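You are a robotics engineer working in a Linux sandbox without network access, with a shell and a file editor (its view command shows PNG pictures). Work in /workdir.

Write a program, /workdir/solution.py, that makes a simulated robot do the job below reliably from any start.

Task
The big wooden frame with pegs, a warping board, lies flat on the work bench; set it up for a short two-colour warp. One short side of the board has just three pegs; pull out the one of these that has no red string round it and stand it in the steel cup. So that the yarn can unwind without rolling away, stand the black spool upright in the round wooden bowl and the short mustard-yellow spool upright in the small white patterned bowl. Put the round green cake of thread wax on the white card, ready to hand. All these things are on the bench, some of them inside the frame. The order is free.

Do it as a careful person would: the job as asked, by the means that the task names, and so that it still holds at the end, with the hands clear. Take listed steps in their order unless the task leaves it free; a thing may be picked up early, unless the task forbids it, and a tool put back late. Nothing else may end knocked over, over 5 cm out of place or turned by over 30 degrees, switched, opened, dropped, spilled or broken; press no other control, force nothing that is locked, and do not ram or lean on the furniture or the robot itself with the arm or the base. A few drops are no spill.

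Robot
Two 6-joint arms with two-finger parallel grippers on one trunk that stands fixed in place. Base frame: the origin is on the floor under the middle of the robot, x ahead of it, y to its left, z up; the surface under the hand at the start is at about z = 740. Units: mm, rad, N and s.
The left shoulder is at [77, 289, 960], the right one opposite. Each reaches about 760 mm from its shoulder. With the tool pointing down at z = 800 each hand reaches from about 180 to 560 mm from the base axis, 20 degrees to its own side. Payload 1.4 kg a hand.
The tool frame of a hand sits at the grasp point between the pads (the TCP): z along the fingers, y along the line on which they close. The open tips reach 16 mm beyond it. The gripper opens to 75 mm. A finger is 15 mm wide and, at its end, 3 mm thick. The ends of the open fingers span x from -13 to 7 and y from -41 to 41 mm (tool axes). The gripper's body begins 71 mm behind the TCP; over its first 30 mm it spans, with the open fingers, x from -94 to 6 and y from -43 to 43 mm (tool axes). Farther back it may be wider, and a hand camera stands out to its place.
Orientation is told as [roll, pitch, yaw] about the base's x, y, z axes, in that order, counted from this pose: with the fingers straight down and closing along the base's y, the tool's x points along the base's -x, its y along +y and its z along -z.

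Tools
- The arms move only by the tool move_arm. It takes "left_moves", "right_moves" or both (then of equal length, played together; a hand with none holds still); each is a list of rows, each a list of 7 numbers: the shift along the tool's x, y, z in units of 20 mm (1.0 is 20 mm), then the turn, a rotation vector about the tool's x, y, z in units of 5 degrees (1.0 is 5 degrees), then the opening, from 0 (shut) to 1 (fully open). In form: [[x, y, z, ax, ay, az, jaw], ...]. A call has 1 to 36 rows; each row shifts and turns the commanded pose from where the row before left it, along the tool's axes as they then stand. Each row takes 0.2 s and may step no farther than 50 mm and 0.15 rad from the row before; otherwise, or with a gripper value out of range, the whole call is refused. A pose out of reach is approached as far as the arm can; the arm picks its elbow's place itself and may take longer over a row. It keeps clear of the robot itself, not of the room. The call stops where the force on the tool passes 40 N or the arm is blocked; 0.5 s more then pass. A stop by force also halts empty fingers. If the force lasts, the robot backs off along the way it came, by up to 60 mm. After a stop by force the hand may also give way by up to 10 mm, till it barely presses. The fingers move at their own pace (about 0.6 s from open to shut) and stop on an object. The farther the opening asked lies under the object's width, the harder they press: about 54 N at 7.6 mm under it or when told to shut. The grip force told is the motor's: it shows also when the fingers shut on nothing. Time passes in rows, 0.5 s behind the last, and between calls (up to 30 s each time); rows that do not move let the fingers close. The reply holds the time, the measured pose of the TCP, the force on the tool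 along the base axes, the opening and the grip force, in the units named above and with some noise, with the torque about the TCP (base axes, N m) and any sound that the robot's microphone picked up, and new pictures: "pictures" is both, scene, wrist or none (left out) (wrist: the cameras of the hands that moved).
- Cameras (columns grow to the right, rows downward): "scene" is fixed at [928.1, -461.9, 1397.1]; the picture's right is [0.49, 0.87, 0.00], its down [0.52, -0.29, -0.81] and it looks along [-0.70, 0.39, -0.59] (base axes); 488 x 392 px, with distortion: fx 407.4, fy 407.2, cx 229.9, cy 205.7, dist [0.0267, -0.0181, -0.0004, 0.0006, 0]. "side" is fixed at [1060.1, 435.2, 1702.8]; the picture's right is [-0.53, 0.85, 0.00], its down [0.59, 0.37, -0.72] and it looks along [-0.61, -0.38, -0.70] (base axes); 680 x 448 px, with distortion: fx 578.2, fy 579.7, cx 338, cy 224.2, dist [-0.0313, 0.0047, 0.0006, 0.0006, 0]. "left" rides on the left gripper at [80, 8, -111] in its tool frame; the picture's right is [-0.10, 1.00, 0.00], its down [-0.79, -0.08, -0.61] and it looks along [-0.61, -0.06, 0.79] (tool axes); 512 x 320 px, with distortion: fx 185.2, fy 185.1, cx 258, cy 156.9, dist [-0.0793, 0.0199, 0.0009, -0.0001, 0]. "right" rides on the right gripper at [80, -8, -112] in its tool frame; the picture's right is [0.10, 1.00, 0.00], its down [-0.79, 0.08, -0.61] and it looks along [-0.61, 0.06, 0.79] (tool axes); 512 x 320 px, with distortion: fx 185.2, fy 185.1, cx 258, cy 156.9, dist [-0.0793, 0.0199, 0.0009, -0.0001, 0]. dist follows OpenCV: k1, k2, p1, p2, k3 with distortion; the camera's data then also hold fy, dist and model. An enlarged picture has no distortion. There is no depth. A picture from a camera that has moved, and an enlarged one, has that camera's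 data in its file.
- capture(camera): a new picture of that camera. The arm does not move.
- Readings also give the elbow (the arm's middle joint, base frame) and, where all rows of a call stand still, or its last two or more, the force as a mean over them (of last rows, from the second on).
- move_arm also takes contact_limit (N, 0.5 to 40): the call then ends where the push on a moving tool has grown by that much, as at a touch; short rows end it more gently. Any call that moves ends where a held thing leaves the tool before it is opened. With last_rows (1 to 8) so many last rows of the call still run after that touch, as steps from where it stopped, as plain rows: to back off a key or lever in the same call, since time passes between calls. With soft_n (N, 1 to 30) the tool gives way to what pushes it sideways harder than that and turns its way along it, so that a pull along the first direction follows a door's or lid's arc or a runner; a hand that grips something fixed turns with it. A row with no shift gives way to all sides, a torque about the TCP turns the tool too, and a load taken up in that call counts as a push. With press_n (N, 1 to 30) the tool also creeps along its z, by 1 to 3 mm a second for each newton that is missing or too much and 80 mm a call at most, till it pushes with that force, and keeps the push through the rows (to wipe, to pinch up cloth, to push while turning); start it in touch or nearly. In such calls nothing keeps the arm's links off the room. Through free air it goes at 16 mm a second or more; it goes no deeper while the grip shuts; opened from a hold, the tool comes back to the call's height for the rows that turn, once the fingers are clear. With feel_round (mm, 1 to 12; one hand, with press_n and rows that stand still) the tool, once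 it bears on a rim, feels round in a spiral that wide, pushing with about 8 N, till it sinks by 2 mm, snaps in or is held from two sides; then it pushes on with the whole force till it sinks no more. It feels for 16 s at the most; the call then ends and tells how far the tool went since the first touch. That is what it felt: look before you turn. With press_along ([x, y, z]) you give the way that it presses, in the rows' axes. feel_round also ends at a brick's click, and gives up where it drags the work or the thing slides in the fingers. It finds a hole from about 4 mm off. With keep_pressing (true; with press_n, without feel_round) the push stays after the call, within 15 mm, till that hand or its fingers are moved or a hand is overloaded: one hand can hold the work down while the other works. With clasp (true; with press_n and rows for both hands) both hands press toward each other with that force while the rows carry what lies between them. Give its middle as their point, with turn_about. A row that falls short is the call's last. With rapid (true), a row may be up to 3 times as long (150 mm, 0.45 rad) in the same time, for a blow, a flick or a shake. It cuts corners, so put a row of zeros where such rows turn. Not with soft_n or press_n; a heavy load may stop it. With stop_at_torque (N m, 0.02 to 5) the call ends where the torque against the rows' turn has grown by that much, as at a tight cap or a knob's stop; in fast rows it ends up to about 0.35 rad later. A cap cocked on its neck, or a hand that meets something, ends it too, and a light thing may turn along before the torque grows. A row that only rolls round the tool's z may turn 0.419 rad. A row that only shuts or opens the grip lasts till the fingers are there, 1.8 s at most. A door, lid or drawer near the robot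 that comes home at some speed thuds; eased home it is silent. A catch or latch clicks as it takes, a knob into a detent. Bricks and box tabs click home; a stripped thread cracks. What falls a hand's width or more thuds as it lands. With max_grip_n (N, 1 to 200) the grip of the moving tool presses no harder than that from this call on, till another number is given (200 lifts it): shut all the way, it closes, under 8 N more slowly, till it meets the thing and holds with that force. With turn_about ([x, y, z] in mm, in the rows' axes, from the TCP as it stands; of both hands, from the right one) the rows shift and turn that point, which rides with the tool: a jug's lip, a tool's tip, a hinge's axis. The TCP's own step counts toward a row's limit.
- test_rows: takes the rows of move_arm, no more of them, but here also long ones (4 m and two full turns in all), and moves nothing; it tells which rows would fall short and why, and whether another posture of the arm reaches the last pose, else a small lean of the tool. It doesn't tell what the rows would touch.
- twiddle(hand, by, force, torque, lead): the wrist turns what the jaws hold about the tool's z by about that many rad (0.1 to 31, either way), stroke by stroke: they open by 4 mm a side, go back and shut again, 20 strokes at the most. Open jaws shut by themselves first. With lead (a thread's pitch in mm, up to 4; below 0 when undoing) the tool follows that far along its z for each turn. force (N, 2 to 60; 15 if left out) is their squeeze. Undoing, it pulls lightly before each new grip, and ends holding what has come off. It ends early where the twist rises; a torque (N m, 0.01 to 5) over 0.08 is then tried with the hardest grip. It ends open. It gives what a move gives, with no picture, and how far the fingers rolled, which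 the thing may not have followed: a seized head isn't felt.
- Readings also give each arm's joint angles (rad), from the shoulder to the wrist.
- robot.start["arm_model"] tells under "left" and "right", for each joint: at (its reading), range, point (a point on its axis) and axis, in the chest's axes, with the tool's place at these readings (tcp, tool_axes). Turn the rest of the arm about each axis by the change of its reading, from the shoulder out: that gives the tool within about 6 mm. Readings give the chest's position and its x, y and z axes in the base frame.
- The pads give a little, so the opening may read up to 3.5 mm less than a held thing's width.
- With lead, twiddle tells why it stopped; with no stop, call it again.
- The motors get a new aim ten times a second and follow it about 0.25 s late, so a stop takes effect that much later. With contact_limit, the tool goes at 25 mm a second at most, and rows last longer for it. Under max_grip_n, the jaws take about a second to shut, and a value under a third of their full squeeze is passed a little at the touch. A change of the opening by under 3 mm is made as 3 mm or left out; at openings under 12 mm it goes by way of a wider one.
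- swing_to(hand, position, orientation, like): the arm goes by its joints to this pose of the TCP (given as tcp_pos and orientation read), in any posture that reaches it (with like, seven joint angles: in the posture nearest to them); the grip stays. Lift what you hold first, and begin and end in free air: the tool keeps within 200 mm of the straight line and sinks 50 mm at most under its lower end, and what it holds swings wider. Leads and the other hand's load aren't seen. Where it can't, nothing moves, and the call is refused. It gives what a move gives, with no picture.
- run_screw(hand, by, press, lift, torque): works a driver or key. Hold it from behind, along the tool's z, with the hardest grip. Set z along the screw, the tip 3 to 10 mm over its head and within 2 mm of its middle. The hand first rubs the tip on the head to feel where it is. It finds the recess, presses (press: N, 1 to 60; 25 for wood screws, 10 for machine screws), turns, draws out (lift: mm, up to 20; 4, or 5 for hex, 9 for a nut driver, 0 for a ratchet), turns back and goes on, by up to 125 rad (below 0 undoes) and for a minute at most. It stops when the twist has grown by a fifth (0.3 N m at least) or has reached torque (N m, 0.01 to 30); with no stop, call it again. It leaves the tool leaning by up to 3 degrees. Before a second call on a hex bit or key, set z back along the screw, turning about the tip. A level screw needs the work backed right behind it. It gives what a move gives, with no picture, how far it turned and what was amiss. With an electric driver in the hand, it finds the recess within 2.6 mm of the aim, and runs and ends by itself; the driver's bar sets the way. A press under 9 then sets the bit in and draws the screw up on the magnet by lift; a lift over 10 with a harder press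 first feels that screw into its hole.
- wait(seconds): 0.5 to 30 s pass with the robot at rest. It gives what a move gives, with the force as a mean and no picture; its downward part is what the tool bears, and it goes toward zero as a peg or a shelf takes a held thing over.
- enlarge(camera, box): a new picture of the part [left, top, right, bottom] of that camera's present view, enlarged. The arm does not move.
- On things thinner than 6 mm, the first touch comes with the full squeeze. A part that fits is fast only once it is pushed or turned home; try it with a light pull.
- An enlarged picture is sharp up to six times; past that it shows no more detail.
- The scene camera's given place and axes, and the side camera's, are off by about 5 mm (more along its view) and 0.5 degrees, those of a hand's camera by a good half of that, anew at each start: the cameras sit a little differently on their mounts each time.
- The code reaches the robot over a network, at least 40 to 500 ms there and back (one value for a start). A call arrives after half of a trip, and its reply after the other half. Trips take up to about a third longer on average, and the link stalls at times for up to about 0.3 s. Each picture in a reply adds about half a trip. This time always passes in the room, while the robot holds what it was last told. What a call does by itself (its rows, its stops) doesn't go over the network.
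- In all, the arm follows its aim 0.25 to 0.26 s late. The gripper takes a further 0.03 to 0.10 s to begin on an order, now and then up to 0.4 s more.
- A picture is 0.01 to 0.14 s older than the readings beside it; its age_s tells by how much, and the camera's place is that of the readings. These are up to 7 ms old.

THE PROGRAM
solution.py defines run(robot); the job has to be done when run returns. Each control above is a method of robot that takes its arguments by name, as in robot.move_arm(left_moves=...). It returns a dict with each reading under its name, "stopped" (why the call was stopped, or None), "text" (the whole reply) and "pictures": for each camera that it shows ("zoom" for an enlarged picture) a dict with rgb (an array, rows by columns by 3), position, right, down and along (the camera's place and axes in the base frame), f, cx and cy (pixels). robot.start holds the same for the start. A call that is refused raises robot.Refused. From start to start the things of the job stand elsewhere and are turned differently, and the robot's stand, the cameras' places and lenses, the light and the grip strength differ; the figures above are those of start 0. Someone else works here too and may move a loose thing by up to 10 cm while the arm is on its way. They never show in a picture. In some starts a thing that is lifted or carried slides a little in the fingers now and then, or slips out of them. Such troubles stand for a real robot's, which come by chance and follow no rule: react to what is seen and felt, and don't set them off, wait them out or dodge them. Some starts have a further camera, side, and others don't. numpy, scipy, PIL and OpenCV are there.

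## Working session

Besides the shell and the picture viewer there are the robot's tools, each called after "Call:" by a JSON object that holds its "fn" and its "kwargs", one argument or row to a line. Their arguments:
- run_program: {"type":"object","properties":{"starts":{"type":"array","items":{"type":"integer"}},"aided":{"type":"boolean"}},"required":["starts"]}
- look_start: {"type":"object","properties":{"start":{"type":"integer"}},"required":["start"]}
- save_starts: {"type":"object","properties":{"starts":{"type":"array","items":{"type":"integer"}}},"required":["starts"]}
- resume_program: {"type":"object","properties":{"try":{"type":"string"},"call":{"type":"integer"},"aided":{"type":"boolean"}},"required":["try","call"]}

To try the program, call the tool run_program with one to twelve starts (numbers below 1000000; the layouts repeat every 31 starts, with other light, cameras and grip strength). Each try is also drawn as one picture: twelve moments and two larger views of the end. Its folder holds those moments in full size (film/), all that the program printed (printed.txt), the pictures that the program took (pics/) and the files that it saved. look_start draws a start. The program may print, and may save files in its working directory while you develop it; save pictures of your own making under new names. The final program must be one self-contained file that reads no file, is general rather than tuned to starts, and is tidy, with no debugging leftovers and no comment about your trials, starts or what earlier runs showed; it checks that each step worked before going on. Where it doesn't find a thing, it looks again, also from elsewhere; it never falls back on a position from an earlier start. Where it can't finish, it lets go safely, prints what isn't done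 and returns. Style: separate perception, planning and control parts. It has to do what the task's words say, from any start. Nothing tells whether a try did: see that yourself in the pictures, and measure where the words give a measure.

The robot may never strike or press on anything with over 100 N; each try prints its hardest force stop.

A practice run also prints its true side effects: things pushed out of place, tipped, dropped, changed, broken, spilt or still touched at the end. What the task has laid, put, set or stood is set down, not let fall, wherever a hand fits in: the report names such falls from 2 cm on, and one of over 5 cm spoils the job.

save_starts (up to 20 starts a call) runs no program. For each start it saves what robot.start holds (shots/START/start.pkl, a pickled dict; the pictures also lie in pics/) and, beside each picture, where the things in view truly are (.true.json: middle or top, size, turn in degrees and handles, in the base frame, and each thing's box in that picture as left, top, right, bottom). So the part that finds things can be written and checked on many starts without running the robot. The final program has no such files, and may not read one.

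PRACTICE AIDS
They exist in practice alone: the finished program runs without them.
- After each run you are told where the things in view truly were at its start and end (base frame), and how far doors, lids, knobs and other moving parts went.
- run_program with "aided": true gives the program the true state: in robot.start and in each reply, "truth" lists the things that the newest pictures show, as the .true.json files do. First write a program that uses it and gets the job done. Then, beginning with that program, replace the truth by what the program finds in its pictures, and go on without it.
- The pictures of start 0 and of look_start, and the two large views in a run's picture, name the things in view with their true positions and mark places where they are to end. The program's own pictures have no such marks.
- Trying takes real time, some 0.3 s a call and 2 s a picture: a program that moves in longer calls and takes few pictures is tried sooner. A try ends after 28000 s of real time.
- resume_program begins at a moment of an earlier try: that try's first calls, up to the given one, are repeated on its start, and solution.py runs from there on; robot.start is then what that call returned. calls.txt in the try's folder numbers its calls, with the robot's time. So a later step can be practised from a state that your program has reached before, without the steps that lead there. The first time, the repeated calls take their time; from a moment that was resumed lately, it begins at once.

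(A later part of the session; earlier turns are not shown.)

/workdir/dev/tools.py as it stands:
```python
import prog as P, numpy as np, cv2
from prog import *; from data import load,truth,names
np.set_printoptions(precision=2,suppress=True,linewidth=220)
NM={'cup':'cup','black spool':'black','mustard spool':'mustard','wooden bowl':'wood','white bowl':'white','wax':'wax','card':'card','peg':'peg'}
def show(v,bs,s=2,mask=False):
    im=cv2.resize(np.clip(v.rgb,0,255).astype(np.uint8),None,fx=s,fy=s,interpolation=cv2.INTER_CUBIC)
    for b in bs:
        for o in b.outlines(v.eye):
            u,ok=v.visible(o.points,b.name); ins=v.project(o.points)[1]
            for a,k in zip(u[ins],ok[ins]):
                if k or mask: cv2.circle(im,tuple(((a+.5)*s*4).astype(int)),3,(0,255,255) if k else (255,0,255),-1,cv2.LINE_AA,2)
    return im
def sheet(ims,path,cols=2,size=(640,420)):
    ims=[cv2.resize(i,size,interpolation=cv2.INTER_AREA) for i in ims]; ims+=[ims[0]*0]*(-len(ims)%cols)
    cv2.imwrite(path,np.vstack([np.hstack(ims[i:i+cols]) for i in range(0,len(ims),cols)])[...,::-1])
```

```bash
cd /workdir; cat parts/4_plan.py
```

```text
# ======================================================================================
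# Planning
# ======================================================================================

# pad: the point of the tool that takes the thing; height: where on the thing's axis it does so;
# release: the opening that lets it go; leans: how it may lean when it is set down.
Grip = namedtuple("Grip", "pad height force release leans")
GRIPS = {
    "wax": Grip((1, 0, 11.5), 10, 22, 60, (0, 0.1, 0.2)),
    "peg": Grip((-3, 0, 2), 142, 60, 60, (0, 0.1)),
    "black spool": Grip((-3, 0, 2), 76, 40, 72, (0,)),
    "mustard spool": Grip((-3, 0, 3), 50, 40, 61, (0,)),
}
PARKING = {"left": (250, 400, 985), "right": (250, -410, 985)}
CRUISE_Z = BENCH_Z + 130
PEG_LIFT = HOLE_DEPTH + 32

# The hand comes by way of far and near to the final pose, and then goes to away.
Stance = namedtuple("Stance", "cost far near final away")


def hold_for(name, tilt):
    """The pose of a thing in the tool's axes if it is taken with the tool tilted that far from its axis."""
    grip = GRIPS[name]
    return frame(origin=grip.pad) @ inverse(frame(tool_axes(0, -tilt, 0), grip.height * UP))


def shortfall(values, wanted):
    return (np.maximum(wanted - values, 0) / wanted) ** 2


class Planner:
    """Chooses arms, grasps and ways that are in reach and clear of everything known."""

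    def __init__(self, world):
        self.world = world

    def gaps(self, hand, poses, spheres, ignore=None):
        """For each of the tool's poses, the smallest gap between the spheres it carries and any solid."""
        spheres = placed(poses, spheres)
        centres = spheres[..., :3]
        distances = [solid.distance(centres) for solid in self.world.solids() + self.world.doubtful_pegs
                     if solid not in (hand.load, ignore) and solid.name != "card"]
        distances.append(box_distance(np.maximum(TRUNK[0] - centres, centres - TRUNK[1])))
        return (np.min(distances, axis=0) - spheres[..., 3]).min(-1)

    @staticmethod
    def heights(poses, spheres):
        """For each of the tool's poses, how far the spheres it carries are above the bench."""
        return (to_world(poses, spheres[:, :3])[..., 2] - spheres[:, 3]).min(-1) - BENCH_Z

    @staticmethod
    def margins(hand, poses):
        return hand.linkage.margin(hand.error.reading_for(poses))

    def _best_stance(self, hand, stances, thing, opening):
        """The cheapest of the stances, rated by reach and by room; None if none of them will do."""
        corners = np.array([stance[1:] for stance in stances])
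        margins = self.margins(hand, corners).min(1)
        fingers = finger_spheres(opening)
        usable = np.flatnonzero((margins > 0.06) & (self.heights(corners[:, 2], fingers) > -2))
        if not len(usable):
            return None
        poses = np.array([sampled(way, 4) for way in corners[usable]])
        body_gaps = np.minimum(self.gaps(hand, poses, HAND_SPHERES), self.heights(poses, HAND_SPHERES)).min(1)
        finger_gaps = self.gaps(hand, poses, fingers, thing).min(1)
        twist = np.abs(hand.linkage.posture(corners[usable, 2]).angles[:, 4:]).sum(1)
        costs = (np.array([stances[i].cost for i in usable]) + 0.15 * twist + 2 * shortfall(margins[usable], 0.4)
                 + 4 * shortfall(body_gaps, 22) + 3 * shortfall(finger_gaps, 12))
        costs[np.minimum(body_gaps, finger_gaps) < 0] = np.inf
        best = np.argmin(costs)
        return stances[usable[best]]._replace(cost=costs[best]) if np.isfinite(costs[best]) else None

    @staticmethod
    def _turns(pose, hold, like):
        """The tool's poses that have the thing at this pose, turned about its axis; with a price for each."""
        finals = twisted(pose @ inverse(hold), np.outer(np.radians(np.arange(0, 360, 7.5)), [*pose[:3, 2], 0, 0, 0]),
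                         pose[:3, 3])
        return [(0 if like is None else 3 * length(twist_between(like, final)[:3]), final)
                for final in finals if final[2, 2] < -0.3]

    def pick_stance(self, hand, thing, hold, like=None):
        """How to come at a thing so that it is held in this way; near to the pose like, if given."""
        lift = PEG_LIFT * thing.axis if thing.freedom is IN_HOLE else 40 * UP
        stances = []
        for price, final in self._turns(thing.pose, hold, like):
            near = shifted(final, -42 * final[:3, 2])
            for extra, back in ((0, -final[:3, 2]), (0.3, UP)):
                far = shifted(near, 45 * back)
                far[2, 3] = max(far[2, 3], CRUISE_Z + 15)
                stances.append(Stance(price + extra, far, near, final, shifted(final, lift)))
        return self._best_stance(hand, stances, thing, FULL_OPENING) if stances else None

    def place_stance(self, hand, thing, hold, goal, like=None):
        """How to set down a thing that is held in this way on the middle of the goal's floor."""
        grip, stances = GRIPS[thing.name], []
        rim = max(goal.foot[2] + goal.shape.height - goal.floor[2] + 16, 35)
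        for (price, upright), lean in itertools.product(self._turns(frame(origin=goal.floor), hold, like), grip.leans):
            final = twisted(upright, lean * np.append(-upright[:3, 1], thing.shape.radius * UP), goal.floor)
            near = shifted(final, rim * UP)
            far = shifted(near, -50 * unit(np.cross(final[:3, 1], UP)))
            far[2, 3] = max(far[2, 3], CRUISE_Z)
            stances.append(Stance(price + 4 * lean, far, near, final, shifted(final, 25 * UP - 55 * final[:3, 2])))
        return self._best_stance(hand, stances, thing, grip.release) if stances else None

    def grasp(self, thing, goal):
        """The hand and the hold with which the thing is best taken and set down; None if there are none."""
        options = []
        for hand, tilt in itertools.product(self.world.hands.values(), np.radians(np.arange(5, 61, 5))):
            hold = hold_for(thing.name, tilt)
            pick = self.pick_stance(hand, thing, hold)
            place = pick and self.place_stance(hand, thing, hold, goal)
            if place:
                options.append((pick.cost + place.cost + abs(tilt - 0.4), hand, hold))
        return min(options, key=lambda option: option[0])[1:] if options else None

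    def route(self, hand, goal):
        """Poses by way of which the hand gets to the goal with its load; None if there is no clear way."""
        start = hand.pose
        spheres = [HAND_SPHERES, finger_spheres(hand.opening)]
        if hand.load:
            spheres.append(placed(hand.hold, hand.load.spheres()))
        spheres = np.vstack(spheres)
        sideways = unit(np.cross(UP, goal[:3, 3] - start[:3, 3]))
        ways = [between(start, goal, [0, 0.33, 0.67, 1])]
        for shares, rise, swerve in itertools.product(((0, 1), (0, 0.7), (0.3, 1), (0.3, 0.7)),
                                                      (0, 35, 70, 120, 170), (0, -70, 70)):
            way = between(start, goal, [0, *shares, 1])
            way[1:3, 2, 3] = max(start[2, 3], goal[2, 3]) + rise
            way[1:3, :3, 3] += np.outer(np.mod(shares, 1) > 0, swerve * sideways)
            ways.append(way)
        poses = np.array([sampled(way, 12) for way in ways])
        margins, heights = self.margins(hand, poses), self.heights(poses, spheres)
        gaps = np.minimum(self.gaps(hand, poses, spheres), heights)
        strain = 20 * shortfall(gaps, 35) + 10 * shortfall(margins, 0.2) + shortfall(heights, 60 if hand.load else 130)
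        costs = dot(length(np.diff(poses[..., :3, 3], axis=1)), 1 + strain[:, 1:])
        clear = (gaps.min(1) > min(4, gaps[0, 0] - 1)) & (margins.min(1) > min(0, margins[0, 0] - 0.01))
        return ways[np.argmin(np.where(clear, costs, np.inf))][1:] if clear.any() else None

    def way_up(self, hand):
        """The pose straight above the hand at which it and its load are clear, as far as it is in reach."""
        lowest = hand.load.foot[2] if hand.load else hand.pose[2, 3]
        poses = between(hand.pose, shifted(hand.pose, max(CRUISE_Z + 40 - lowest, 0) * UP), np.linspace(0, 1, 12))
        return poses[max(np.cumprod(self.margins(hand, poses) > 0.02).sum() - 1, 0)]

    def viewpoint(self, hand, target, heading):
        """A pose from which the hand's camera sees the target, looking about along the heading; or None."""
        poses, costs = [], []
        for turn, tilt, distance in grid(np.linspace(-0.9, 0.9, 13), np.radians([10, 20, 30, 40]), [260, 320, 380]):
            axes = tool_axes(0, -tilt, heading + turn)
            poses.append(frame(axes, target - axes @ (hand.mount[:3, 3] + distance * unit(np.array([-0.3, 0, 1])))))
            costs.append(abs(turn) + abs(tilt - 0.5) + distance / 400)
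        poses = np.array(poses)
        gaps = self.gaps(hand, poses, np.vstack([HAND_SPHERES, finger_spheres(FULL_OPENING)]))
        fit = (self.margins(hand, poses) > 0.2) & (gaps > 40) & (poses[:, 2, 3] > CRUISE_Z + 30)
        return poses[np.argmin(np.where(fit, costs, np.inf))] if fit.any() else None
```

```bash
cd /workdir; cat parts/5_control.py
```

```text
# ======================================================================================
# Control
# ======================================================================================

class Setback(Exception):
    """A step did not go as planned; it calls for a new look and a new plan."""


def required(value, complaint):
    if value is None:
        raise Setback(complaint)
    return value


class Arm:
    """Drives one arm so that its hand gets to true poses, despite soft joints and wrong readings."""

    PULL_LEAD, PULL_TWIST = 17, 0.3

    def __init__(self, robot, world, side):
        self.robot, self.world, self.hand = robot, world, world.hands[side]
        self.command, self.jaw = self.hand.reading, 1.0

    def _send(self, commands, **options):
        """Plays one row for each of the commanded poses."""
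        for first in range(0, len(commands), 36):
            poses = [self.command, *commands[first:first + 36]]
            steps = [twist_between(np.eye(4), inverse(a) @ b) for a, b in zip(poses, poses[1:])]
            rows = [[*(step[3:] / 20).tolist(), *(np.degrees(step[:3]) / 5).tolist(), self.jaw] for step in steps]
            try:
                reply = self.robot.move_arm(**{self.hand.side + "_moves": rows}, pictures="none", **options)
            except self.robot.Refused as refusal:
                raise Setback(f"a move was refused: {refusal}") from refusal
            for hand in self.world.hands.values():
                hand.read(reply)
            cut_short = reply["stopped"] or "out of reach" in reply["text"] or "would meet" in reply["text"]
            self.command = self.hand.reading if cut_short else poses[-1]
            if self.hand.load and not self.hand.grips(self.hand.load):
                self.world.lose_load(self.hand)
                raise Setback("it slipped out of the fingers")
            if cut_short:
                raise Setback(reply["stopped"] or "a pose was out of reach")

    def _glide(self, commands, speed):
        """Moves the commanded pose through these poses, easing in and out, at up to speed mm a row."""
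        corners = [self.command, *commands]
        twists = np.array([twist_between(a, b) for a, b in zip(corners, corners[1:])])
        marks = np.cumsum([0, *(1e-6 + np.maximum(length(twists[:, 3:]) / speed, length(twists[:, :3]) / 0.11))])
        count = int(np.ceil(1.5 * marks[-1]))
        times = np.arange(1, count + 1) / count
        places = np.interp(marks[-1] * times ** 2 * (3 - 2 * times), marks, np.arange(len(corners)))
        legs = np.minimum(places.astype(int), len(commands) - 1)
        self._send([between(corners[leg], corners[leg + 1], [place - leg])[0] for leg, place in zip(legs, places)])

    def lag(self):
        return length(self.command[:3, 3] - self.hand.reading[:3, 3])

    def travel(self, way):
        """A move through free air."""
        self._glide([self.hand.error.reading_for(pose) for pose in way], 28 if self.hand.load else 40)
        if self.lag() > 18:
            self.command = self.hand.reading

    def step(self, pose, speed=12):
        """A short move that carries the joints' present lag along."""
        missing = twist_between(self.hand.reading, self.hand.error.reading_for(pose))
        self._glide([twisted(self.command, missing)], speed)

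    def settle(self, pose, within=1.5, speed=12):
        """Moves to the pose and nudges the command till friction has given way."""
        for _ in range(4):
            self.step(pose, speed)
            off = twist_between(self.hand.pose, pose)
            if (length(off[3:]) < within and length(off[:3]) < 0.01 * within) or self.lag() > 18:
                break

    def lower_to_touch(self, drop):
        """Goes straight down by the expected drop and on till the hand stays behind, then eases the push."""
        top = self.command[2, 3] - self.hand.reading[2, 3]
        self._glide([shifted(self.command, -drop * UP)], 5)
        for _ in range(6):
            before = self.hand.reading[2, 3]
            self._glide([shifted(self.command, -4 * UP)], 4)
            if before - self.hand.reading[2, 3] < 1.5:
                break
        behind = top - (self.command[2, 3] - self.hand.reading[2, 3])
        if behind > 7:
            self._glide([shifted(self.command, (behind - 5) * UP)], 5)

    def work_loose(self):
        """Draws a tight peg out with a light pull while twisting it to and fro, so that the frame stays put."""
        hand, start, axis, pivot = self.hand, self.hand.pose, self.hand.load.axis, self.hand.load.middle
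        lag = self.PULL_LEAD
        for stroke in range(80):
            risen = (hand.pose[:3, 3] - start[:3, 3]) @ axis
            if risen > PEG_LIFT - self.PULL_LEAD / 2:
                return
            turn = (-1) ** stroke * self.PULL_TWIST * (lag > 0.55 * self.PULL_LEAD)
            aim = twisted(start, np.append(turn * axis, min(risen + self.PULL_LEAD, PEG_LIFT + 5) * axis), pivot)
            reading = hand.error.reading_for(aim)
            self._glide([twisted(reading, 0.8 * lag * hand.linkage.stray(reading, axis))], 8)
            lag = (aim[:3, 3] - hand.pose[:3, 3]) @ axis
        raise Setback("it does not come out of its hole")

    def open(self, opening):
        self.hand.load, self.jaw = None, opening / FULL_OPENING
        self._send([self.command] * 2)

    def close(self, force):
        self.jaw = 0.0
        self._send([self.command] * 3, max_grip_n=force)


class Eyes:
    """Takes the pictures from which the world is kept up to date."""

    def __init__(self, robot, world):
        self.robot, self.world, self.latest = robot, world, {}

    def pictures(self, cameras):
        return {camera: self.robot.capture(camera=camera)["pictures"][camera] for camera in cameras}

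    def views(self, pictures):
        views = [self.world.view(camera, picture) for camera, picture in pictures.items()]
        self.latest.update({view.camera: view for view in views})
        return views

    def look(self, *cameras):
        """Updates the world from these cameras; returns the views that could be placed."""
        return self.world.update(self.views(self.pictures(cameras)))

    def look_for(self, name, hand):
        """Looks with the hand's camera, and with the fixed ones if that is not enough; tells if the thing is seen."""
        views = self.look(hand.side)
        if name not in self.world.in_sight:
            self.world.update(views + self.views(self.pictures(self.world.cameras)))
        return name in self.world.in_sight

    def close_ups(self, cameras, point, radius):
        """Enlarged pictures of the point's surroundings, from those of the cameras that have it in view."""
        views = []
        for view in map(self.latest.get, cameras):
            pixel, inside = view.project(point)
            if inside:
                half = max(radius * view.scale(point), view.size[1] / 12)
                box = np.clip([pixel - half, pixel + half], 0, view.size).astype(int).ravel().tolist()
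                picture = self.robot.enlarge(camera=view.camera, box=box)["pictures"]["zoom"]
                views.append(self.world.view(view.camera, picture, enlarged=True))
        return views

    def check_load(self, hand):
        """Finds how the load lies in the fingers, from the hand's latest picture and the fixed cameras' close-ups."""
        close_ups = self.close_ups(self.world.cameras, hand.load.middle, 0.6 * hand.load.shape.height + 35)
        self.world.fit_load(hand, [self.latest[hand.side], *close_ups])


LOOKOUTS = (("left", (430, 80), -0.5), ("right", (400, -350), 0), ("left", (480, 300), 0), ("right", (450, -120), 0.5))
ATTEMPTS, ROUNDS = 5, 3
HOVER = 14


class Job:
    """Carries out the steps, looking before and after every move that matters."""

    def __init__(self, robot):
        self.robot = robot
        self.world = World(robot.start)
        self.planner = Planner(self.world)
        self.eyes = Eyes(robot, self.world)
        self.arms = {side: Arm(robot, self.world, side) for side in SIDES}
        self.vacated = []

    def run(self):
        if self.survey():
            self.persist(self.tell_pegs_apart, attempts=1)
            for _ in range(ROUNDS):
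                for name in GOALS:
                    self.see_to(name)
                self.stand_back()
                if not self.undone():
                    break
        for name in self.undone():
            print(f"Not done: the {name} is not at the {GOALS[name]}.")

    def undone(self):
        return [name for name in GOALS if not self.world.at_goal(name)]

    # Moving about

    def go(self, arm, pose):
        """Takes the hand to the pose along a clear way, with the other arm out of the way."""
        for other in self.arms.values():
            if other is not arm:
                self.park(other)
        arm.travel(required(self.planner.route(arm.hand, pose), "there is no clear way"))

    def park(self, arm):
        pose = frame(tool_axes(0, 0, 0), PARKING[arm.hand.side])
        if length(arm.hand.pose[:3, 3] - pose[:3, 3]) > 50:
            arm.travel(required(self.planner.route(arm.hand, pose), "there is no clear way back"))

    def rise(self, arm):
        """Lifts the hand clear of what it was working at; a hand that holds nothing opens first."""
        if not arm.hand.load and arm.jaw == 0:
            arm.open(FULL_OPENING)
        arm.step(self.planner.way_up(arm.hand))

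    def stand_back(self):
        """Parks the arms and looks over the whole bench."""
        for arm in self.arms.values():
            self.persist(self.park, arm)
        self.eyes.look(*self.world.cameras)

    def persist(self, step, *arguments, attempts=2):
        """Runs the step till it works, getting clear and looking anew after each setback."""
        for _ in range(attempts):
            try:
                return step(*arguments)
            except Setback as setback:
                print(f"Setback: {setback}.")
            for arm in self.arms.values():
                with contextlib.suppress(Setback):
                    self.rise(arm)
            self.eyes.look(*SIDES, *self.world.cameras)

    # Finding things

    def survey(self):
        """Builds the world from the first pictures, or else from new ones with the hands elsewhere."""
        pictures = self.robot.start["pictures"]
        for rise in (0, 40, 80):
            if self.world.survey(self.eyes.views(pictures)):
                return True
            for side, arm in self.arms.items():
                with contextlib.suppress(Setback):
                    arm.travel([frame(tool_axes(0, 0, 0), PARKING[side] + rise * UP)])
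            pictures = self.eyes.pictures(pictures)
        print("The frame was not found.")
        return False

    def lookouts(self, places):
        """Takes an empty hand's camera to each of the places in turn, and yields what is seen from there."""
        for side, target, heading in places:
            arm = self.arms[side]
            pose = None if arm.hand.load else self.planner.viewpoint(arm.hand, target, heading)
            if pose is not None:
                self.go(arm, pose)
                yield self.eyes.look(side, *self.world.cameras)

    def find(self, name):
        """The thing, looked for from other places if it is not known."""
        if name == "peg" and name not in self.world.sought:
            self.tell_pegs_apart()
        sweep = self.lookouts((side, (*place, BENCH_Z), heading) for side, place, heading in LOOKOUTS)
        while name not in self.world.things:
            required(next(sweep, None), f"the {name} is nowhere to be seen")
        return self.world.things[name]

    def tell_pegs_apart(self):
        """Finds the peg without a string, from close-ups of the fixed cameras or else of a hand's."""
        row = to_world(self.world.board.pose, PEG_HOLES)
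        sweep = self.lookouts((side, row[hole], heading) for hole in (3, 1, 5)
                              for side, heading in (("right", 0.9), ("left", -0.9)))
        cameras = self.world.cameras
        while self.world.doubtful_pegs or not self.world.single_out_idle_peg(
                [self.eyes.close_ups(cameras, peg.foot + (HOLE_DEPTH + 33) * peg.axis, 45) for peg in self.world.pegs]):
            views = required(next(sweep, None), "the pegs and their strings cannot be made out")
            self.world.find_pegs(views)
            cameras = [view.camera for view in views]

    def recheck(self, name, hand, strict=False):
        """The thing, if it is still where it was; if strict, one that is not plainly seen is forgotten."""
        before = self.world.things[name].middle
        if not self.eyes.look_for(name, hand) and strict:
            self.world.things.pop(name, None)
        thing = self.world.things.get(name)
        if not thing or length(thing.middle - before) > 12:
            raise Setback(f"the {name} is not where it was")
        return thing

    # Handling things

    def see_to(self, name):
        self.persist(self.transfer, name, attempts=ATTEMPTS)
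        for arm in self.arms.values():
            if arm.hand.load:
                self.persist(self.put_aside, arm)

    def transfer(self, name):
        """Takes the thing to its goal, from wherever it is now."""
        arm = next((arm for arm in self.arms.values() if arm.hand.load), None)
        if not arm:
            thing, goal = self.find(name), self.find(GOALS[name])
            if self.world.at_goal(name):
                return
            hand, hold = required(self.planner.grasp(thing, goal), f"the {name} cannot be taken")
            arm = self.arms[hand.side]
            self.pick(arm, name, hold)
        self.place(arm, GOALS[name])
        self.confirm(arm, name)

    def pick(self, arm, name, hold):
        hand, thing = arm.hand, self.world.things[name]
        stance = required(self.planner.pick_stance(hand, thing, hold), f"the {name} cannot be taken")
        arm.open(FULL_OPENING)
        self.go(arm, stance.far)
        for stage, within in (("near", 4), ("final", 1.5), ("final", 2.5)):
            thing = self.recheck(name, hand, strict=stage == "near" and thing.freedom is not IN_HOLE)
            stance = required(self.planner.pick_stance(hand, thing, hold, stance.final), f"the {name} has no room")
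            if length((hand.pose - getattr(stance, stage))[:3, 3]) > within:
                arm.settle(getattr(stance, stage), within)
        self.world.handled.add(name)
        arm.close(GRIPS[name].force)
        if not hand.grips(thing):
            raise Setback(f"the fingers missed the {name}")
        hand.take(thing)
        if thing.freedom is IN_HOLE:
            arm.work_loose()
            self.world.follow_frame(self.eyes.views(self.eyes.pictures(self.world.cameras)))
        else:
            self.vacated.append(thing.middle * FLAT + BENCH_Z * UP)
            arm.step(shifted(hand.pose, (stance.away - stance.final)[:3, 3]), 7)

    def place(self, arm, goal_name):
        hand, goal = arm.hand, self.find(goal_name)
        stance = self.planner.place_stance(hand, hand.load, hand.hold, goal)
        if not stance:
            self.put_aside(arm)
            raise Setback(f"the {goal_name} cannot be reached with this grasp")
        self.go(arm, stance.far)
        for stage, within in (("near", 3), ("low", 1.5), ("low", 2)):
            goal = self.recheck(goal_name, hand, strict=stage == "near")
            if within != 2:
                self.eyes.check_load(hand)
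            stance = required(self.planner.place_stance(hand, hand.load, hand.hold, goal, stance.final),
                              f"the {goal_name} has no room")
            pose = stance.near if stage == "near" else shifted(stance.final, HOVER * UP)
            if length((hand.pose - pose)[:3, 3]) > within:
                arm.settle(pose, within)
        self.set_down(arm, stance, goal)

    def set_down(self, arm, stance, goal):
        """Lowers the load till it stands, lets go and draws the hand away."""
        thing = arm.hand.load
        arm.lower_to_touch((arm.hand.pose - stance.final)[2, 3] - 2)
        thing.pose = frame(origin=thing.foot * FLAT + goal.floor * UP)
        thing.freedom = LEANING if goal.shape.floor else STANDING
        arm.open(GRIPS[thing.name].release)
        arm.step(stance.away)

    def confirm(self, arm, name):
        """Checks that the thing has stayed at its goal, from better places if need be."""
        goal = self.world.things[GOALS[name]]
        sweep = self.lookouts((arm.hand.side, goal.middle, heading) for heading in (-0.5, 0.5))
        self.eyes.look_for(name, arm.hand)
        while name not in self.world.in_sight:
            if next(sweep, None) is None:
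                self.world.things.pop(name, None)
                break
        if not self.world.at_goal(name):
            raise Setback(f"the {name} has not stayed at the {GOALS[name]}")

    def put_aside(self, arm):
        """Sets the load down on a place of the bench from which something has been taken."""
        hand = arm.hand
        spots = [Body("card", frame(origin=place)) for place in reversed(self.vacated)]
        plans = ((self.planner.place_stance(hand, hand.load, hand.hold, spot), spot) for spot in spots
                 if all(thing.distance(spot.foot + 10 * UP) > 30 for thing in self.world.resting()))
        stance, spot = required(next((plan for plan in plans if plan[0]), None), "there is no place to set it down")
        self.go(arm, stance.far)
        self.eyes.look(hand.side)
        arm.settle(stance.near, 3)
        self.set_down(arm, stance, spot)


def run(robot):
    Job(robot).run()
```

```bash
cd /workdir; cat dev/hooks.py; cat dev/traces.py
```

```text
# ---------------------------------------------------------------- development hooks (not in the final program)
import pickle as _pickle, time as _time, traceback as _tb
np.set_printoptions(precision=1, suppress=True, linewidth=220)
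_NM = {'idle peg': 'peg', 'steel cup': 'cup', 'patterned bowl': 'white bowl', 'wax cake': 'wax', 'warp card': 'card'}
_TRUTH, _STATE = {}, {'call': 0, 't': 0}


def _take_truth(reply):
    for t in reply.get('truth', []) or []:
        if 'centre' in t and 'size' in t:
            n = t['name']
            if n == 'idle peg' and t['centre'][1] > 600:
                continue
            if n == 'yarn spool':
                n = 'black spool' if max(t['size']) > 95 else 'mustard spool'
            _TRUTH[_NM.get(n, n)] = dict(t, call=_STATE['call'])


class Recorder:
    def __init__(self, robot):
        self._robot, self.start, self.Refused, self.log = robot, robot.start, robot.Refused, [('start', {}, robot.start)]
        _take_truth(robot.start)

    def __getattr__(self, name):
        def call(**kw):
            reply = getattr(self._robot, name)(**kw)
            _STATE['call'] += 1
            _STATE['t'] = reply.get('time_s', _STATE['t'])
            self.log.append((name, kw, reply))
            _take_truth(reply)
            if reply.get('stopped'):
                note('STOPPED', reply['stopped'])
            return reply
        return call


def note(*a):
    if not _STATE.get('quiet'):
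        print('[%d %.0fs]' % (_STATE['call'], _STATE['t']), *a, file=_STATE.get('out'), flush=True)


def _desc(p):
    return '%s h%d t%d' % (p[:3, 3].round(1), np.degrees(np.arctan2(-p[0, 1], p[1, 1])), np.degrees(angle_from_up(-p[:3, 2])))


def _errors(world, only=None):
    """Errors beyond 3 mm, less the common offset of the world."""
    out, fresh = [], {n: _TRUTH[n] for n in world.things if n in _TRUTH and _STATE['call'] - _TRUTH[n]['call'] < 4}
    if fresh and not hasattr(world, '_off') and world.pegs and 'peg' in _TRUTH:
        world._off = Body('peg', world.board.peg_pose(1)).middle - _TRUTH['peg']['centre']
    for n, t in fresh.items():
        b = world.things[n]
        e, tilt = b.middle - t['centre'] - getattr(world, '_off', 0), np.degrees(angle_from_up(b.axis))
        if only == n or (not only and (length(e) > 4.5 or abs(tilt - t.get('tilt', 0)) > 4)):
            out.append('%s %s tilt %d/%d' % (n[:5], e, tilt, t.get('tilt', 0)))
    return ' '.join(out)


def _wrap(cls, name, after=None, before=None):
    old = getattr(cls, name)

    def new(self, *a, **k):
        if before:
            before(self, *a, **k)
        t0 = _time.process_time()
        r = old(self, *a, **k)
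        if after:
            after(self, r, _time.process_time() - t0, *a, **k)
        return r
    setattr(cls, name, new)


exec(open('/workdir/dev/traces.py').read())
_plain_run = run


def load_log(name):
    import glob
    from PIL import Image
    folder = '/workdir/runs/' + name
    log = _pickle.load(open(folder + '/log.pkl', 'rb'))
    files = {}
    for f in sorted(glob.glob(folder + '/pics/*.png')):
        files.setdefault(f.rsplit('_', 1)[1][:-4], []).append(f)
    for _, _, reply in log:
        for camera, picture in reply.get('pictures', {}).items():
            picture['rgb'] = np.array(Image.open(files[camera].pop(0)).convert('RGB'))
    return log


class Replay:
    """Plays a recorded try up to a call, then hands over to the live robot (if any)."""
    def __init__(self, name, upto=None, live=None):
        self.log, self.live, self.at = load_log(name), live, 0
        self.upto = upto or len(self.log) - 1
        self.start, self.replay = self.log[0][2], live is None
        self.Refused = live.Refused if live else type('Refused', (Exception,), {})

    def __getattr__(self, name):
        def call(**kw):
            if self.at >= self.upto:
                if not self.live:
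                    raise SystemExit('replay over')
                return getattr(self.live, name)(**kw)
            self.at += 1
            n, k, reply = self.log[self.at]
            if n != name or k.get('camera') != kw.get('camera'):
                raise SystemExit('replay differs at %d: %s %s, recorded %s %s' % (self.at, name, kw.get('camera'), n, k.get('camera')))
            _STATE['quiet'] = bool(self.live) and self.at < self.upto
            return reply
        return call


RESUME = None
_print = print
def print(*a, **k):
    if 'file' not in k and _STATE.get('out'):
        note(*a)
    _print(*a, **k)


def run(robot):
    if RESUME and getattr(robot, 'replay', False) is not True:
        _STATE['quiet'] = True
        robot = Replay(*RESUME, live=robot)
    rec = Recorder(robot)
    if getattr(robot, 'replay', False) is not True:
        _STATE['out'] = open('trace.txt', 'w')
    try:
        _plain_run(rec)
    except SystemExit as e:
        print(e)
    except Exception:
        print(_tb.format_exc())
    finally:
        print(_STATE.get('summary'))
        if getattr(robot, 'replay', False) is not True and not RESUME:
            strip = lambda r: dict(r, pictures={c: {k: v for k, v in p.items() if k != 'rgb'} for c, p in r.get('pictures', {}).items()})
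            _pickle.dump([(n, k, strip(r)) for n, k, r in rec.log], open('log.pkl', 'wb'))
def _after_update(w, r, dt, views):
    note('look', ','.join(v.camera for v in views), 'UNUSED' if len(r) < len(views) else '', 'cpu %.1f' % dt, 'MISSING %s' % [n for n in w.sought if n not in w.things] if len(w.things) < len(w.sought) else '', 'sight', ','.join(n[:3] for n in sorted(w.in_sight)), '|', _errors(w))
_wrap(World, 'update', _after_update)
_wrap(World, 'fit_load', lambda w, r, dt, hand, views: note('load support %.2f' % r, 'hold', hand.hold[:3, 3], 'tilt %.1f' % np.degrees(angle_from_up(hand.load.axis)), 'open', hand.opening, _errors(w, hand.load.name)))
_wrap(Arm, 'settle', lambda a, r, dt, pose, *x, **k: note('settle', _desc(pose), 'off', twist_between(pose, a.hand.pose)[3:], np.degrees(twist_between(pose, a.hand.pose)[:3]), 'lag', twist_between(a.command, a.hand.reading)[3:]))
_wrap(Arm, 'travel', lambda a, r, dt, way: note('travel', a.hand.side, _desc(way[-1]), 'off', twist_between(way[-1], a.hand.pose)[3:]))
_wrap(Arm, 'close', lambda a, r, dt, *x: note('closed', a.hand.opening))
_wrap(Arm, 'work_loose', lambda a, r, dt, *x: note('pulled'), lambda a: note('pull'))
_wrap(Arm, 'lower_to_touch', lambda a, r, dt, *x: note('touched', a.hand.load.foot))
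_wrap(World, 'follow_frame', lambda w, r, dt, *x: note('frame moved', twist_between(_STATE['frame'], w.board.pose) * [57, 57, 57, 1, 1, 1]), lambda w, *x: _STATE.update(frame=w.board.pose))
_wrap(World, 'find_pegs', lambda w, r, dt, views: note('pegs', not w.doubtful_pegs, np.array([evidence(views, Body('fixed peg', w.board.peg_pose(h)))[1] for h in range(7)]) * 10))
_wrap(World, 'single_out_idle_peg', before=lambda w, cu: note('redness', [[None if string_redness(v, p) is None else round(float(string_redness(v, p)), 2) for v in vs] for p, vs in zip(w.pegs, cu)]))
_wrap(Job, 'transfer', before=lambda j, *a: note('==== transfer', a))
_wrap(Job, 'run', after=lambda j, r, dt: _STATE.update(summary='undone %s cpu %.0f calls %d ' % (j.undone(), dt, _STATE['call']) + ' '.join('%s %s t%s' % (n[:3], (np.array(_TRUTH[n]['centre']) - _TRUTH[g]['centre'])[:2], _TRUTH[n].get('tilt')) for n, g in GOALS.items() if n in _TRUTH and g in _TRUTH)))
```

```bash
cd /workdir; grep -n "transfer ('peg'" -A60 runs/013_start5/trace.txt | cut -c1-200 | head -90; cat dev/t_y.py; cat dev/wr.py
```

```text
66:[109 148s] ==== transfer ('peg',)
67-[111 155s] travel right [ 336.5 -170.3  977.2] h30 t34 off [-0.6  0.2 -1.9]
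68-[112 155s] look right  cpu 0.2  sight car,cup,peg,wax | peg [ 0.   0.  -8.3] tilt 1/2
69-[114 158s] settle [ 359.3 -158.2  942.6] h30 t34 off [0.6 0.2 0.7] [-0.2 -0.3  0.1] lag [1.3 0.9 4.8]
70-[115 158s] look right  cpu 0.2  sight car,cup,peg,wax | cup [ 1.1  5.3 -0. ] tilt 0/0 peg [ 0.   0.  -8.2] tilt 1/2
71-[117 162s] settle [ 380.5 -147.   908.2] h30 t34 off [-0.5 -0.6 -1.2] [-0.1  0.2  0. ] lag [ 0.6 -0.7  2.4]
72-[118 162s] look right  cpu 0.2  sight car,cup,peg,wax | cup [ 1.3  5.6 -0. ] tilt 0/0 peg [ 0.   0.  -8.4] tilt 1/2
73-[119 164s] closed 14.1
74-[119 164s] pull
75-[130 187s] pulled
76-[132 187s] frame moved [-0.   0.  -0.  -0.7  0.1 -0.3]
77-[133 191s] travel right [ 333.1   60.6 1011.4] h52 t35 off [ 0.2 -2.5  0.4]
78-[134 191s] look right  cpu 0.2  sight bla,car,cup,wax | peg [-1.7  1.3 -7.1] tilt 0/0
79-[136 191s] load support 0.68 hold [ 84.1  -1.3 124.9] tilt 0.6 open 14.1 peg [ -1.4  -0.3 -17.3] tilt 0/0
80-[137 195s] settle [ 362.6   99.5 1021.6] h52 t34 off [-0.7  0.7  1.3] [ 0.3 -0.3 -0.1] lag [-0.5 -1.8  1.7]
81-[138 195s] look right  cpu 0.2  sight bla | peg [ -1.5   0.4 -17.4] tilt 0/1
82-[140 195s] look right,scene,side  cpu 0.5  sight bla,car,cup,mus,wax,whi | peg [ -2.1  -0.  -18. ] tilt 0/1
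83-[142 195s] load support 0.83 hold [ 82.6  -1.2 125.9] tilt 1.1 open 14.1 peg [ -1.3   0.5 -18. ] tilt 1/1
84-[146 204s] settle [359.9  97.3 908.5] h52 t34 off [-0.7 -0.  -2.3] [-0.2  0.1  0. ] lag [-2.3 -0.9 -1.1]
85-[147 204s] look right  cpu 0.2  sight bla,car,cup,wax | peg [ -1.2  -0.3 -19.1] tilt 0/1
86-[148 205s] settle [360.6  97.4 908.5] h52 t34 off [-0.6 -0.3 -0.6] [0.1 0.  0.1] lag [-2.9 -1.2 -1.7]
87-[156 214s] touched [366.8 102.4 730.6]
88-[159 219s] look right  cpu 0.2  sight bla,car,wax | 
89-[161 219s] look right,scene,side  cpu 0.9  sight bla,car,cup,mus,wax,whi,woo | 
90-[162 225s] travel right [254.9 111.  960.2] h-2 t29 off [-0.1 -0.4  1.9]
91-[165 225s] look right,scene,side  cpu 1.0  sight bla,car,cup,mus,wax,whi,woo | 
92-[166 229s] travel right [301.7  74.  919.1] h28 t29 off [-0.1  1.3 -3.7]
93-[169 229s] look right,scene,side  cpu 1.0  sight bla,car,cup,mus,wax,whi,woo | 
94-[169 229s] Setback: the peg has not stayed at the cup.
95-[175 233s] look left,right,scene,side  cpu 4.1 MISSING ['peg'] sight bla,car,cup,mus,wax,whi,woo | 
96:[175 233s] ==== transfer ('peg',)
97-[176 243s] travel right [ 250. -410.  985.] h0 t0 off [ 0.9  2.9 -0.5]
98-[177 246s] travel left [358.2 111.4 919.2] h-28 t19 off [-5.   3.4 -0.9]
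99-[180 246s] look left,scene,side  cpu 3.4  sight bla,car,mus,peg,wax,whi,woo | peg [210.1 188.2 -84.1] tilt 89/0
100-[180 246s] Setback: the peg cannot be taken.
101-[186 252s] look left,right,scene,side  cpu 0.9  sight bla,car,mus,peg,wax,whi,woo | peg [210.6 188.1 -84.1] tilt 89/0
102:[186 252s] ==== transfer ('peg',)
103-[186 252s] Setback: the peg cannot be taken.
104-[192 257s] look left,right,scene,side  cpu 0.9  sight bla,car,mus,peg,wax,whi,woo | peg [211.  188.9 -84.1] tilt 89/0
105:[192 257s] ==== transfer ('peg',)
106-[192 257s] Setback: the peg cannot be taken.
107-[198 261s] look left,right,scene,side  cpu 0.9  sight bla,car,mus,peg,wax,whi,woo | peg [211.1 188.2 -84.1] tilt 89/0
108:[198 261s] ==== transfer ('peg',)
109-[198 261s] Setback: the peg cannot be taken.
110-[204 265s] look left,right,scene,side  cpu 0.8  sight bla,car,mus,peg,wax,whi,woo | peg [210.8 188.3 -84.1] tilt 89/0
111-[205 270s] travel left [250. 400. 985.] h0 t0 off [-0.4 -1.8 -1.6]
112-[207 270s] look scene,side  cpu 0.6  sight bla,car,cup,mus,wax,whi,woo | peg [210.8 188.3 -84.1] tilt 89/0
113-[207 270s] ==== transfer ('wax',)
114-[207 270s] ==== transfer ('black spool',)
115-[207 270s] ==== transfer ('mustard spool',)
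116:[207 270s] ==== transfer ('peg',)
117-[207 270s] Setback: the peg cannot be taken.
118-[213 273s] look left,right,scene,side  cpu 0.7  sight bla,car,cup,mus,peg,wax,whi,woo | peg [210.6 185.3 -84.1] tilt 89/0
119:[213 273s] ==== transfer ('peg',)
120-[213 273s] Setback: the peg cannot be taken.
121-[219 277s] look left,right,scene,side  cpu 0.7  sight bla,car,cup,mus,peg,wax,whi,woo | peg [210.6 185.  -84.1] tilt 89/0
122:[219 277s] ==== transfer ('peg',)
123-[219 277s] Setback: the peg cannot be taken.
124-[225 281s] look left,right,scene,side  cpu 0.7  sight bla,car,cup,mus,peg,wax,whi,woo | peg [211.1 181.8 -84.1] tilt 89/0
125:[225 281s] ==== transfer ('peg',)
126-[225 281s] Setback: the peg cannot be taken.
127-[231 285s] look left,right,scene,side  cpu 0.7  sight bla,car,cup,mus,peg,wax,whi,woo | peg [211.7 180.6 -84.1] tilt 89/0
128:[231 285s] ==== transfer ('peg',)
129-[231 285s] Setback: the peg cannot be taken.
130-[237 289s] look left,right,scene,side  cpu 1.3  sight bla,car,cup,mus,wax,whi,woo | peg [211.7 180.6 -84.1] tilt 89/0
131-[239 289s] look scene,side  cpu 0.7  sight bla,car,cup,mus,peg,wax,whi,woo | peg [-26.1 -18.2  -7.2] tilt 21/0
132-[239 289s] undone [] cpu 59 calls 239 wax [ 4. -3.] t0 bla [ 1. -3.] t0 mus [3. 0.] t0 peg [3. 6.] t0
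from wr import *
ims=[]; calls=eval(sys.argv[2]); name=sys.argv[3]
def hook(W,i,V,Z):
    if i in calls:
        b=W.things.get(name)
        for v in (V or [])+Z:
            if b: print(i,v.camera,np.round(edge_support(v,b),2),np.round(colour_support(v,b,np.zeros((1,3))),2).ravel(),round(weight_of(v,b.middle),2))
            c=v.project(b.middle if b else W.things[GOALS[name]].middle)[0]; r=int(max(130*v.scale(W.things[GOALS[name]].middle),30))
            im=cv2.copyMakeBorder(show(v,W.solids(),3,True),900,900,900,900,cv2.BORDER_CONSTANT); x,y=np.clip(c*3+900,3*r,None).astype(int)
            ims.append(im[y-3*r:y+3*r,x-3*r:x+3*r])
        if b: print(evidence(V,b),b.foot,b.axis*10,D._TRUTH[name]['centre'],D._TRUTH[name]['tilt'])
replay(sys.argv[1],max(calls),9999,hook)
sheet([i for i in ims if i.size],'../viz/a.png',4,(400,400))
"""World replay: feeds a recorded try's pictures and readings into a fresh World, whatever the control flow was."""
import sys; sys.path.insert(0,'/workdir/dev')
from devsol import *; import devsol as D
from tools import show, sheet
def replay(name, upto=10**6, first=0, hook=None):
    log=load_log(name); W=World(log[0][2]); D._take_truth(log[0][2]); D._STATE['quiet']=first>0
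    latest={c:W.view(c,p) for c,p in log[0][2]['pictures'].items()}
    W.survey(list(latest.values())); group=[]; zooms=[]; jaw={'left':1,'right':1}; pend=None
    W.things['peg']=Body('peg',W.pegs.pop(0).pose,IN_HOLE); W.sought.append('peg')
    for i,(n,k,r) in enumerate(log[1:upto+1],1):
        D._STATE['call']=i; D._STATE['quiet']=i<first; D._take_truth(r)
        nxt=log[i+1] if i+1<len(log) else ('end',{},{})
        if n=='move_arm':
            side='left' if 'left_moves' in k else 'right'; h=W.hands[side]; j=k[side+'_moves'][-1][6]
            if j>0 and h.load:
                t=h.load; g=W.things.get(GOALS[t.name]); h.load=None
                if g: t.pose=frame(origin=t.foot*FLAT+g.floor*UP); t.freedom=LEANING if g.shape.floor else STANDING
            for x in W.hands.values(): x.read(r)
            if h.load and not h.grips(h.load): W.lose_load(h); note('LOST')
            if j==0 and jaw[side]>0:
                c=[t for t in W.things.values() if t.name in GOALS]+W.pegs
                t=min(c,key=lambda t:t.distance(h.pose[:3,3]))
                if t in W.pegs: W.pegs.remove(t); t=W.things['peg']=Body('peg',t.pose,IN_HOLE); W.sought.append('peg')
                W.handled.add(t.name)
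                if h.grips(t): h.take(t)
            jaw[side]=j
        elif n=='capture':
            v=W.view(k['camera'],r['pictures'][k['camera']]); latest[v.camera]=v; group.append(v)
            if nxt[0]!='capture': W.update(group); pend=group; group=[]
        elif n=='enlarge':
            zooms.append(W.view(k['camera'],r['pictures']['zoom'],True))
        if n!='move_arm' and nxt[0] in('move_arm','end') or i==upto:
            for h in W.hands.values():
                if h.load and zooms: W.fit_load(h,[latest[h.side]]+zooms)
            if hook: hook(W,i,pend,zooms)
            if i<upto: zooms=[]; pend=None
    return W,pend,zooms,latest
if __name__=='__main__':
    W,V,Z,L=replay(sys.argv[1],int(sys.argv[3]),int(sys.argv[2]))
    if V or Z: sheet([show(v,W.solids(),2,True) for v in (V or [])+Z],'/workdir/viz/a.png')
```

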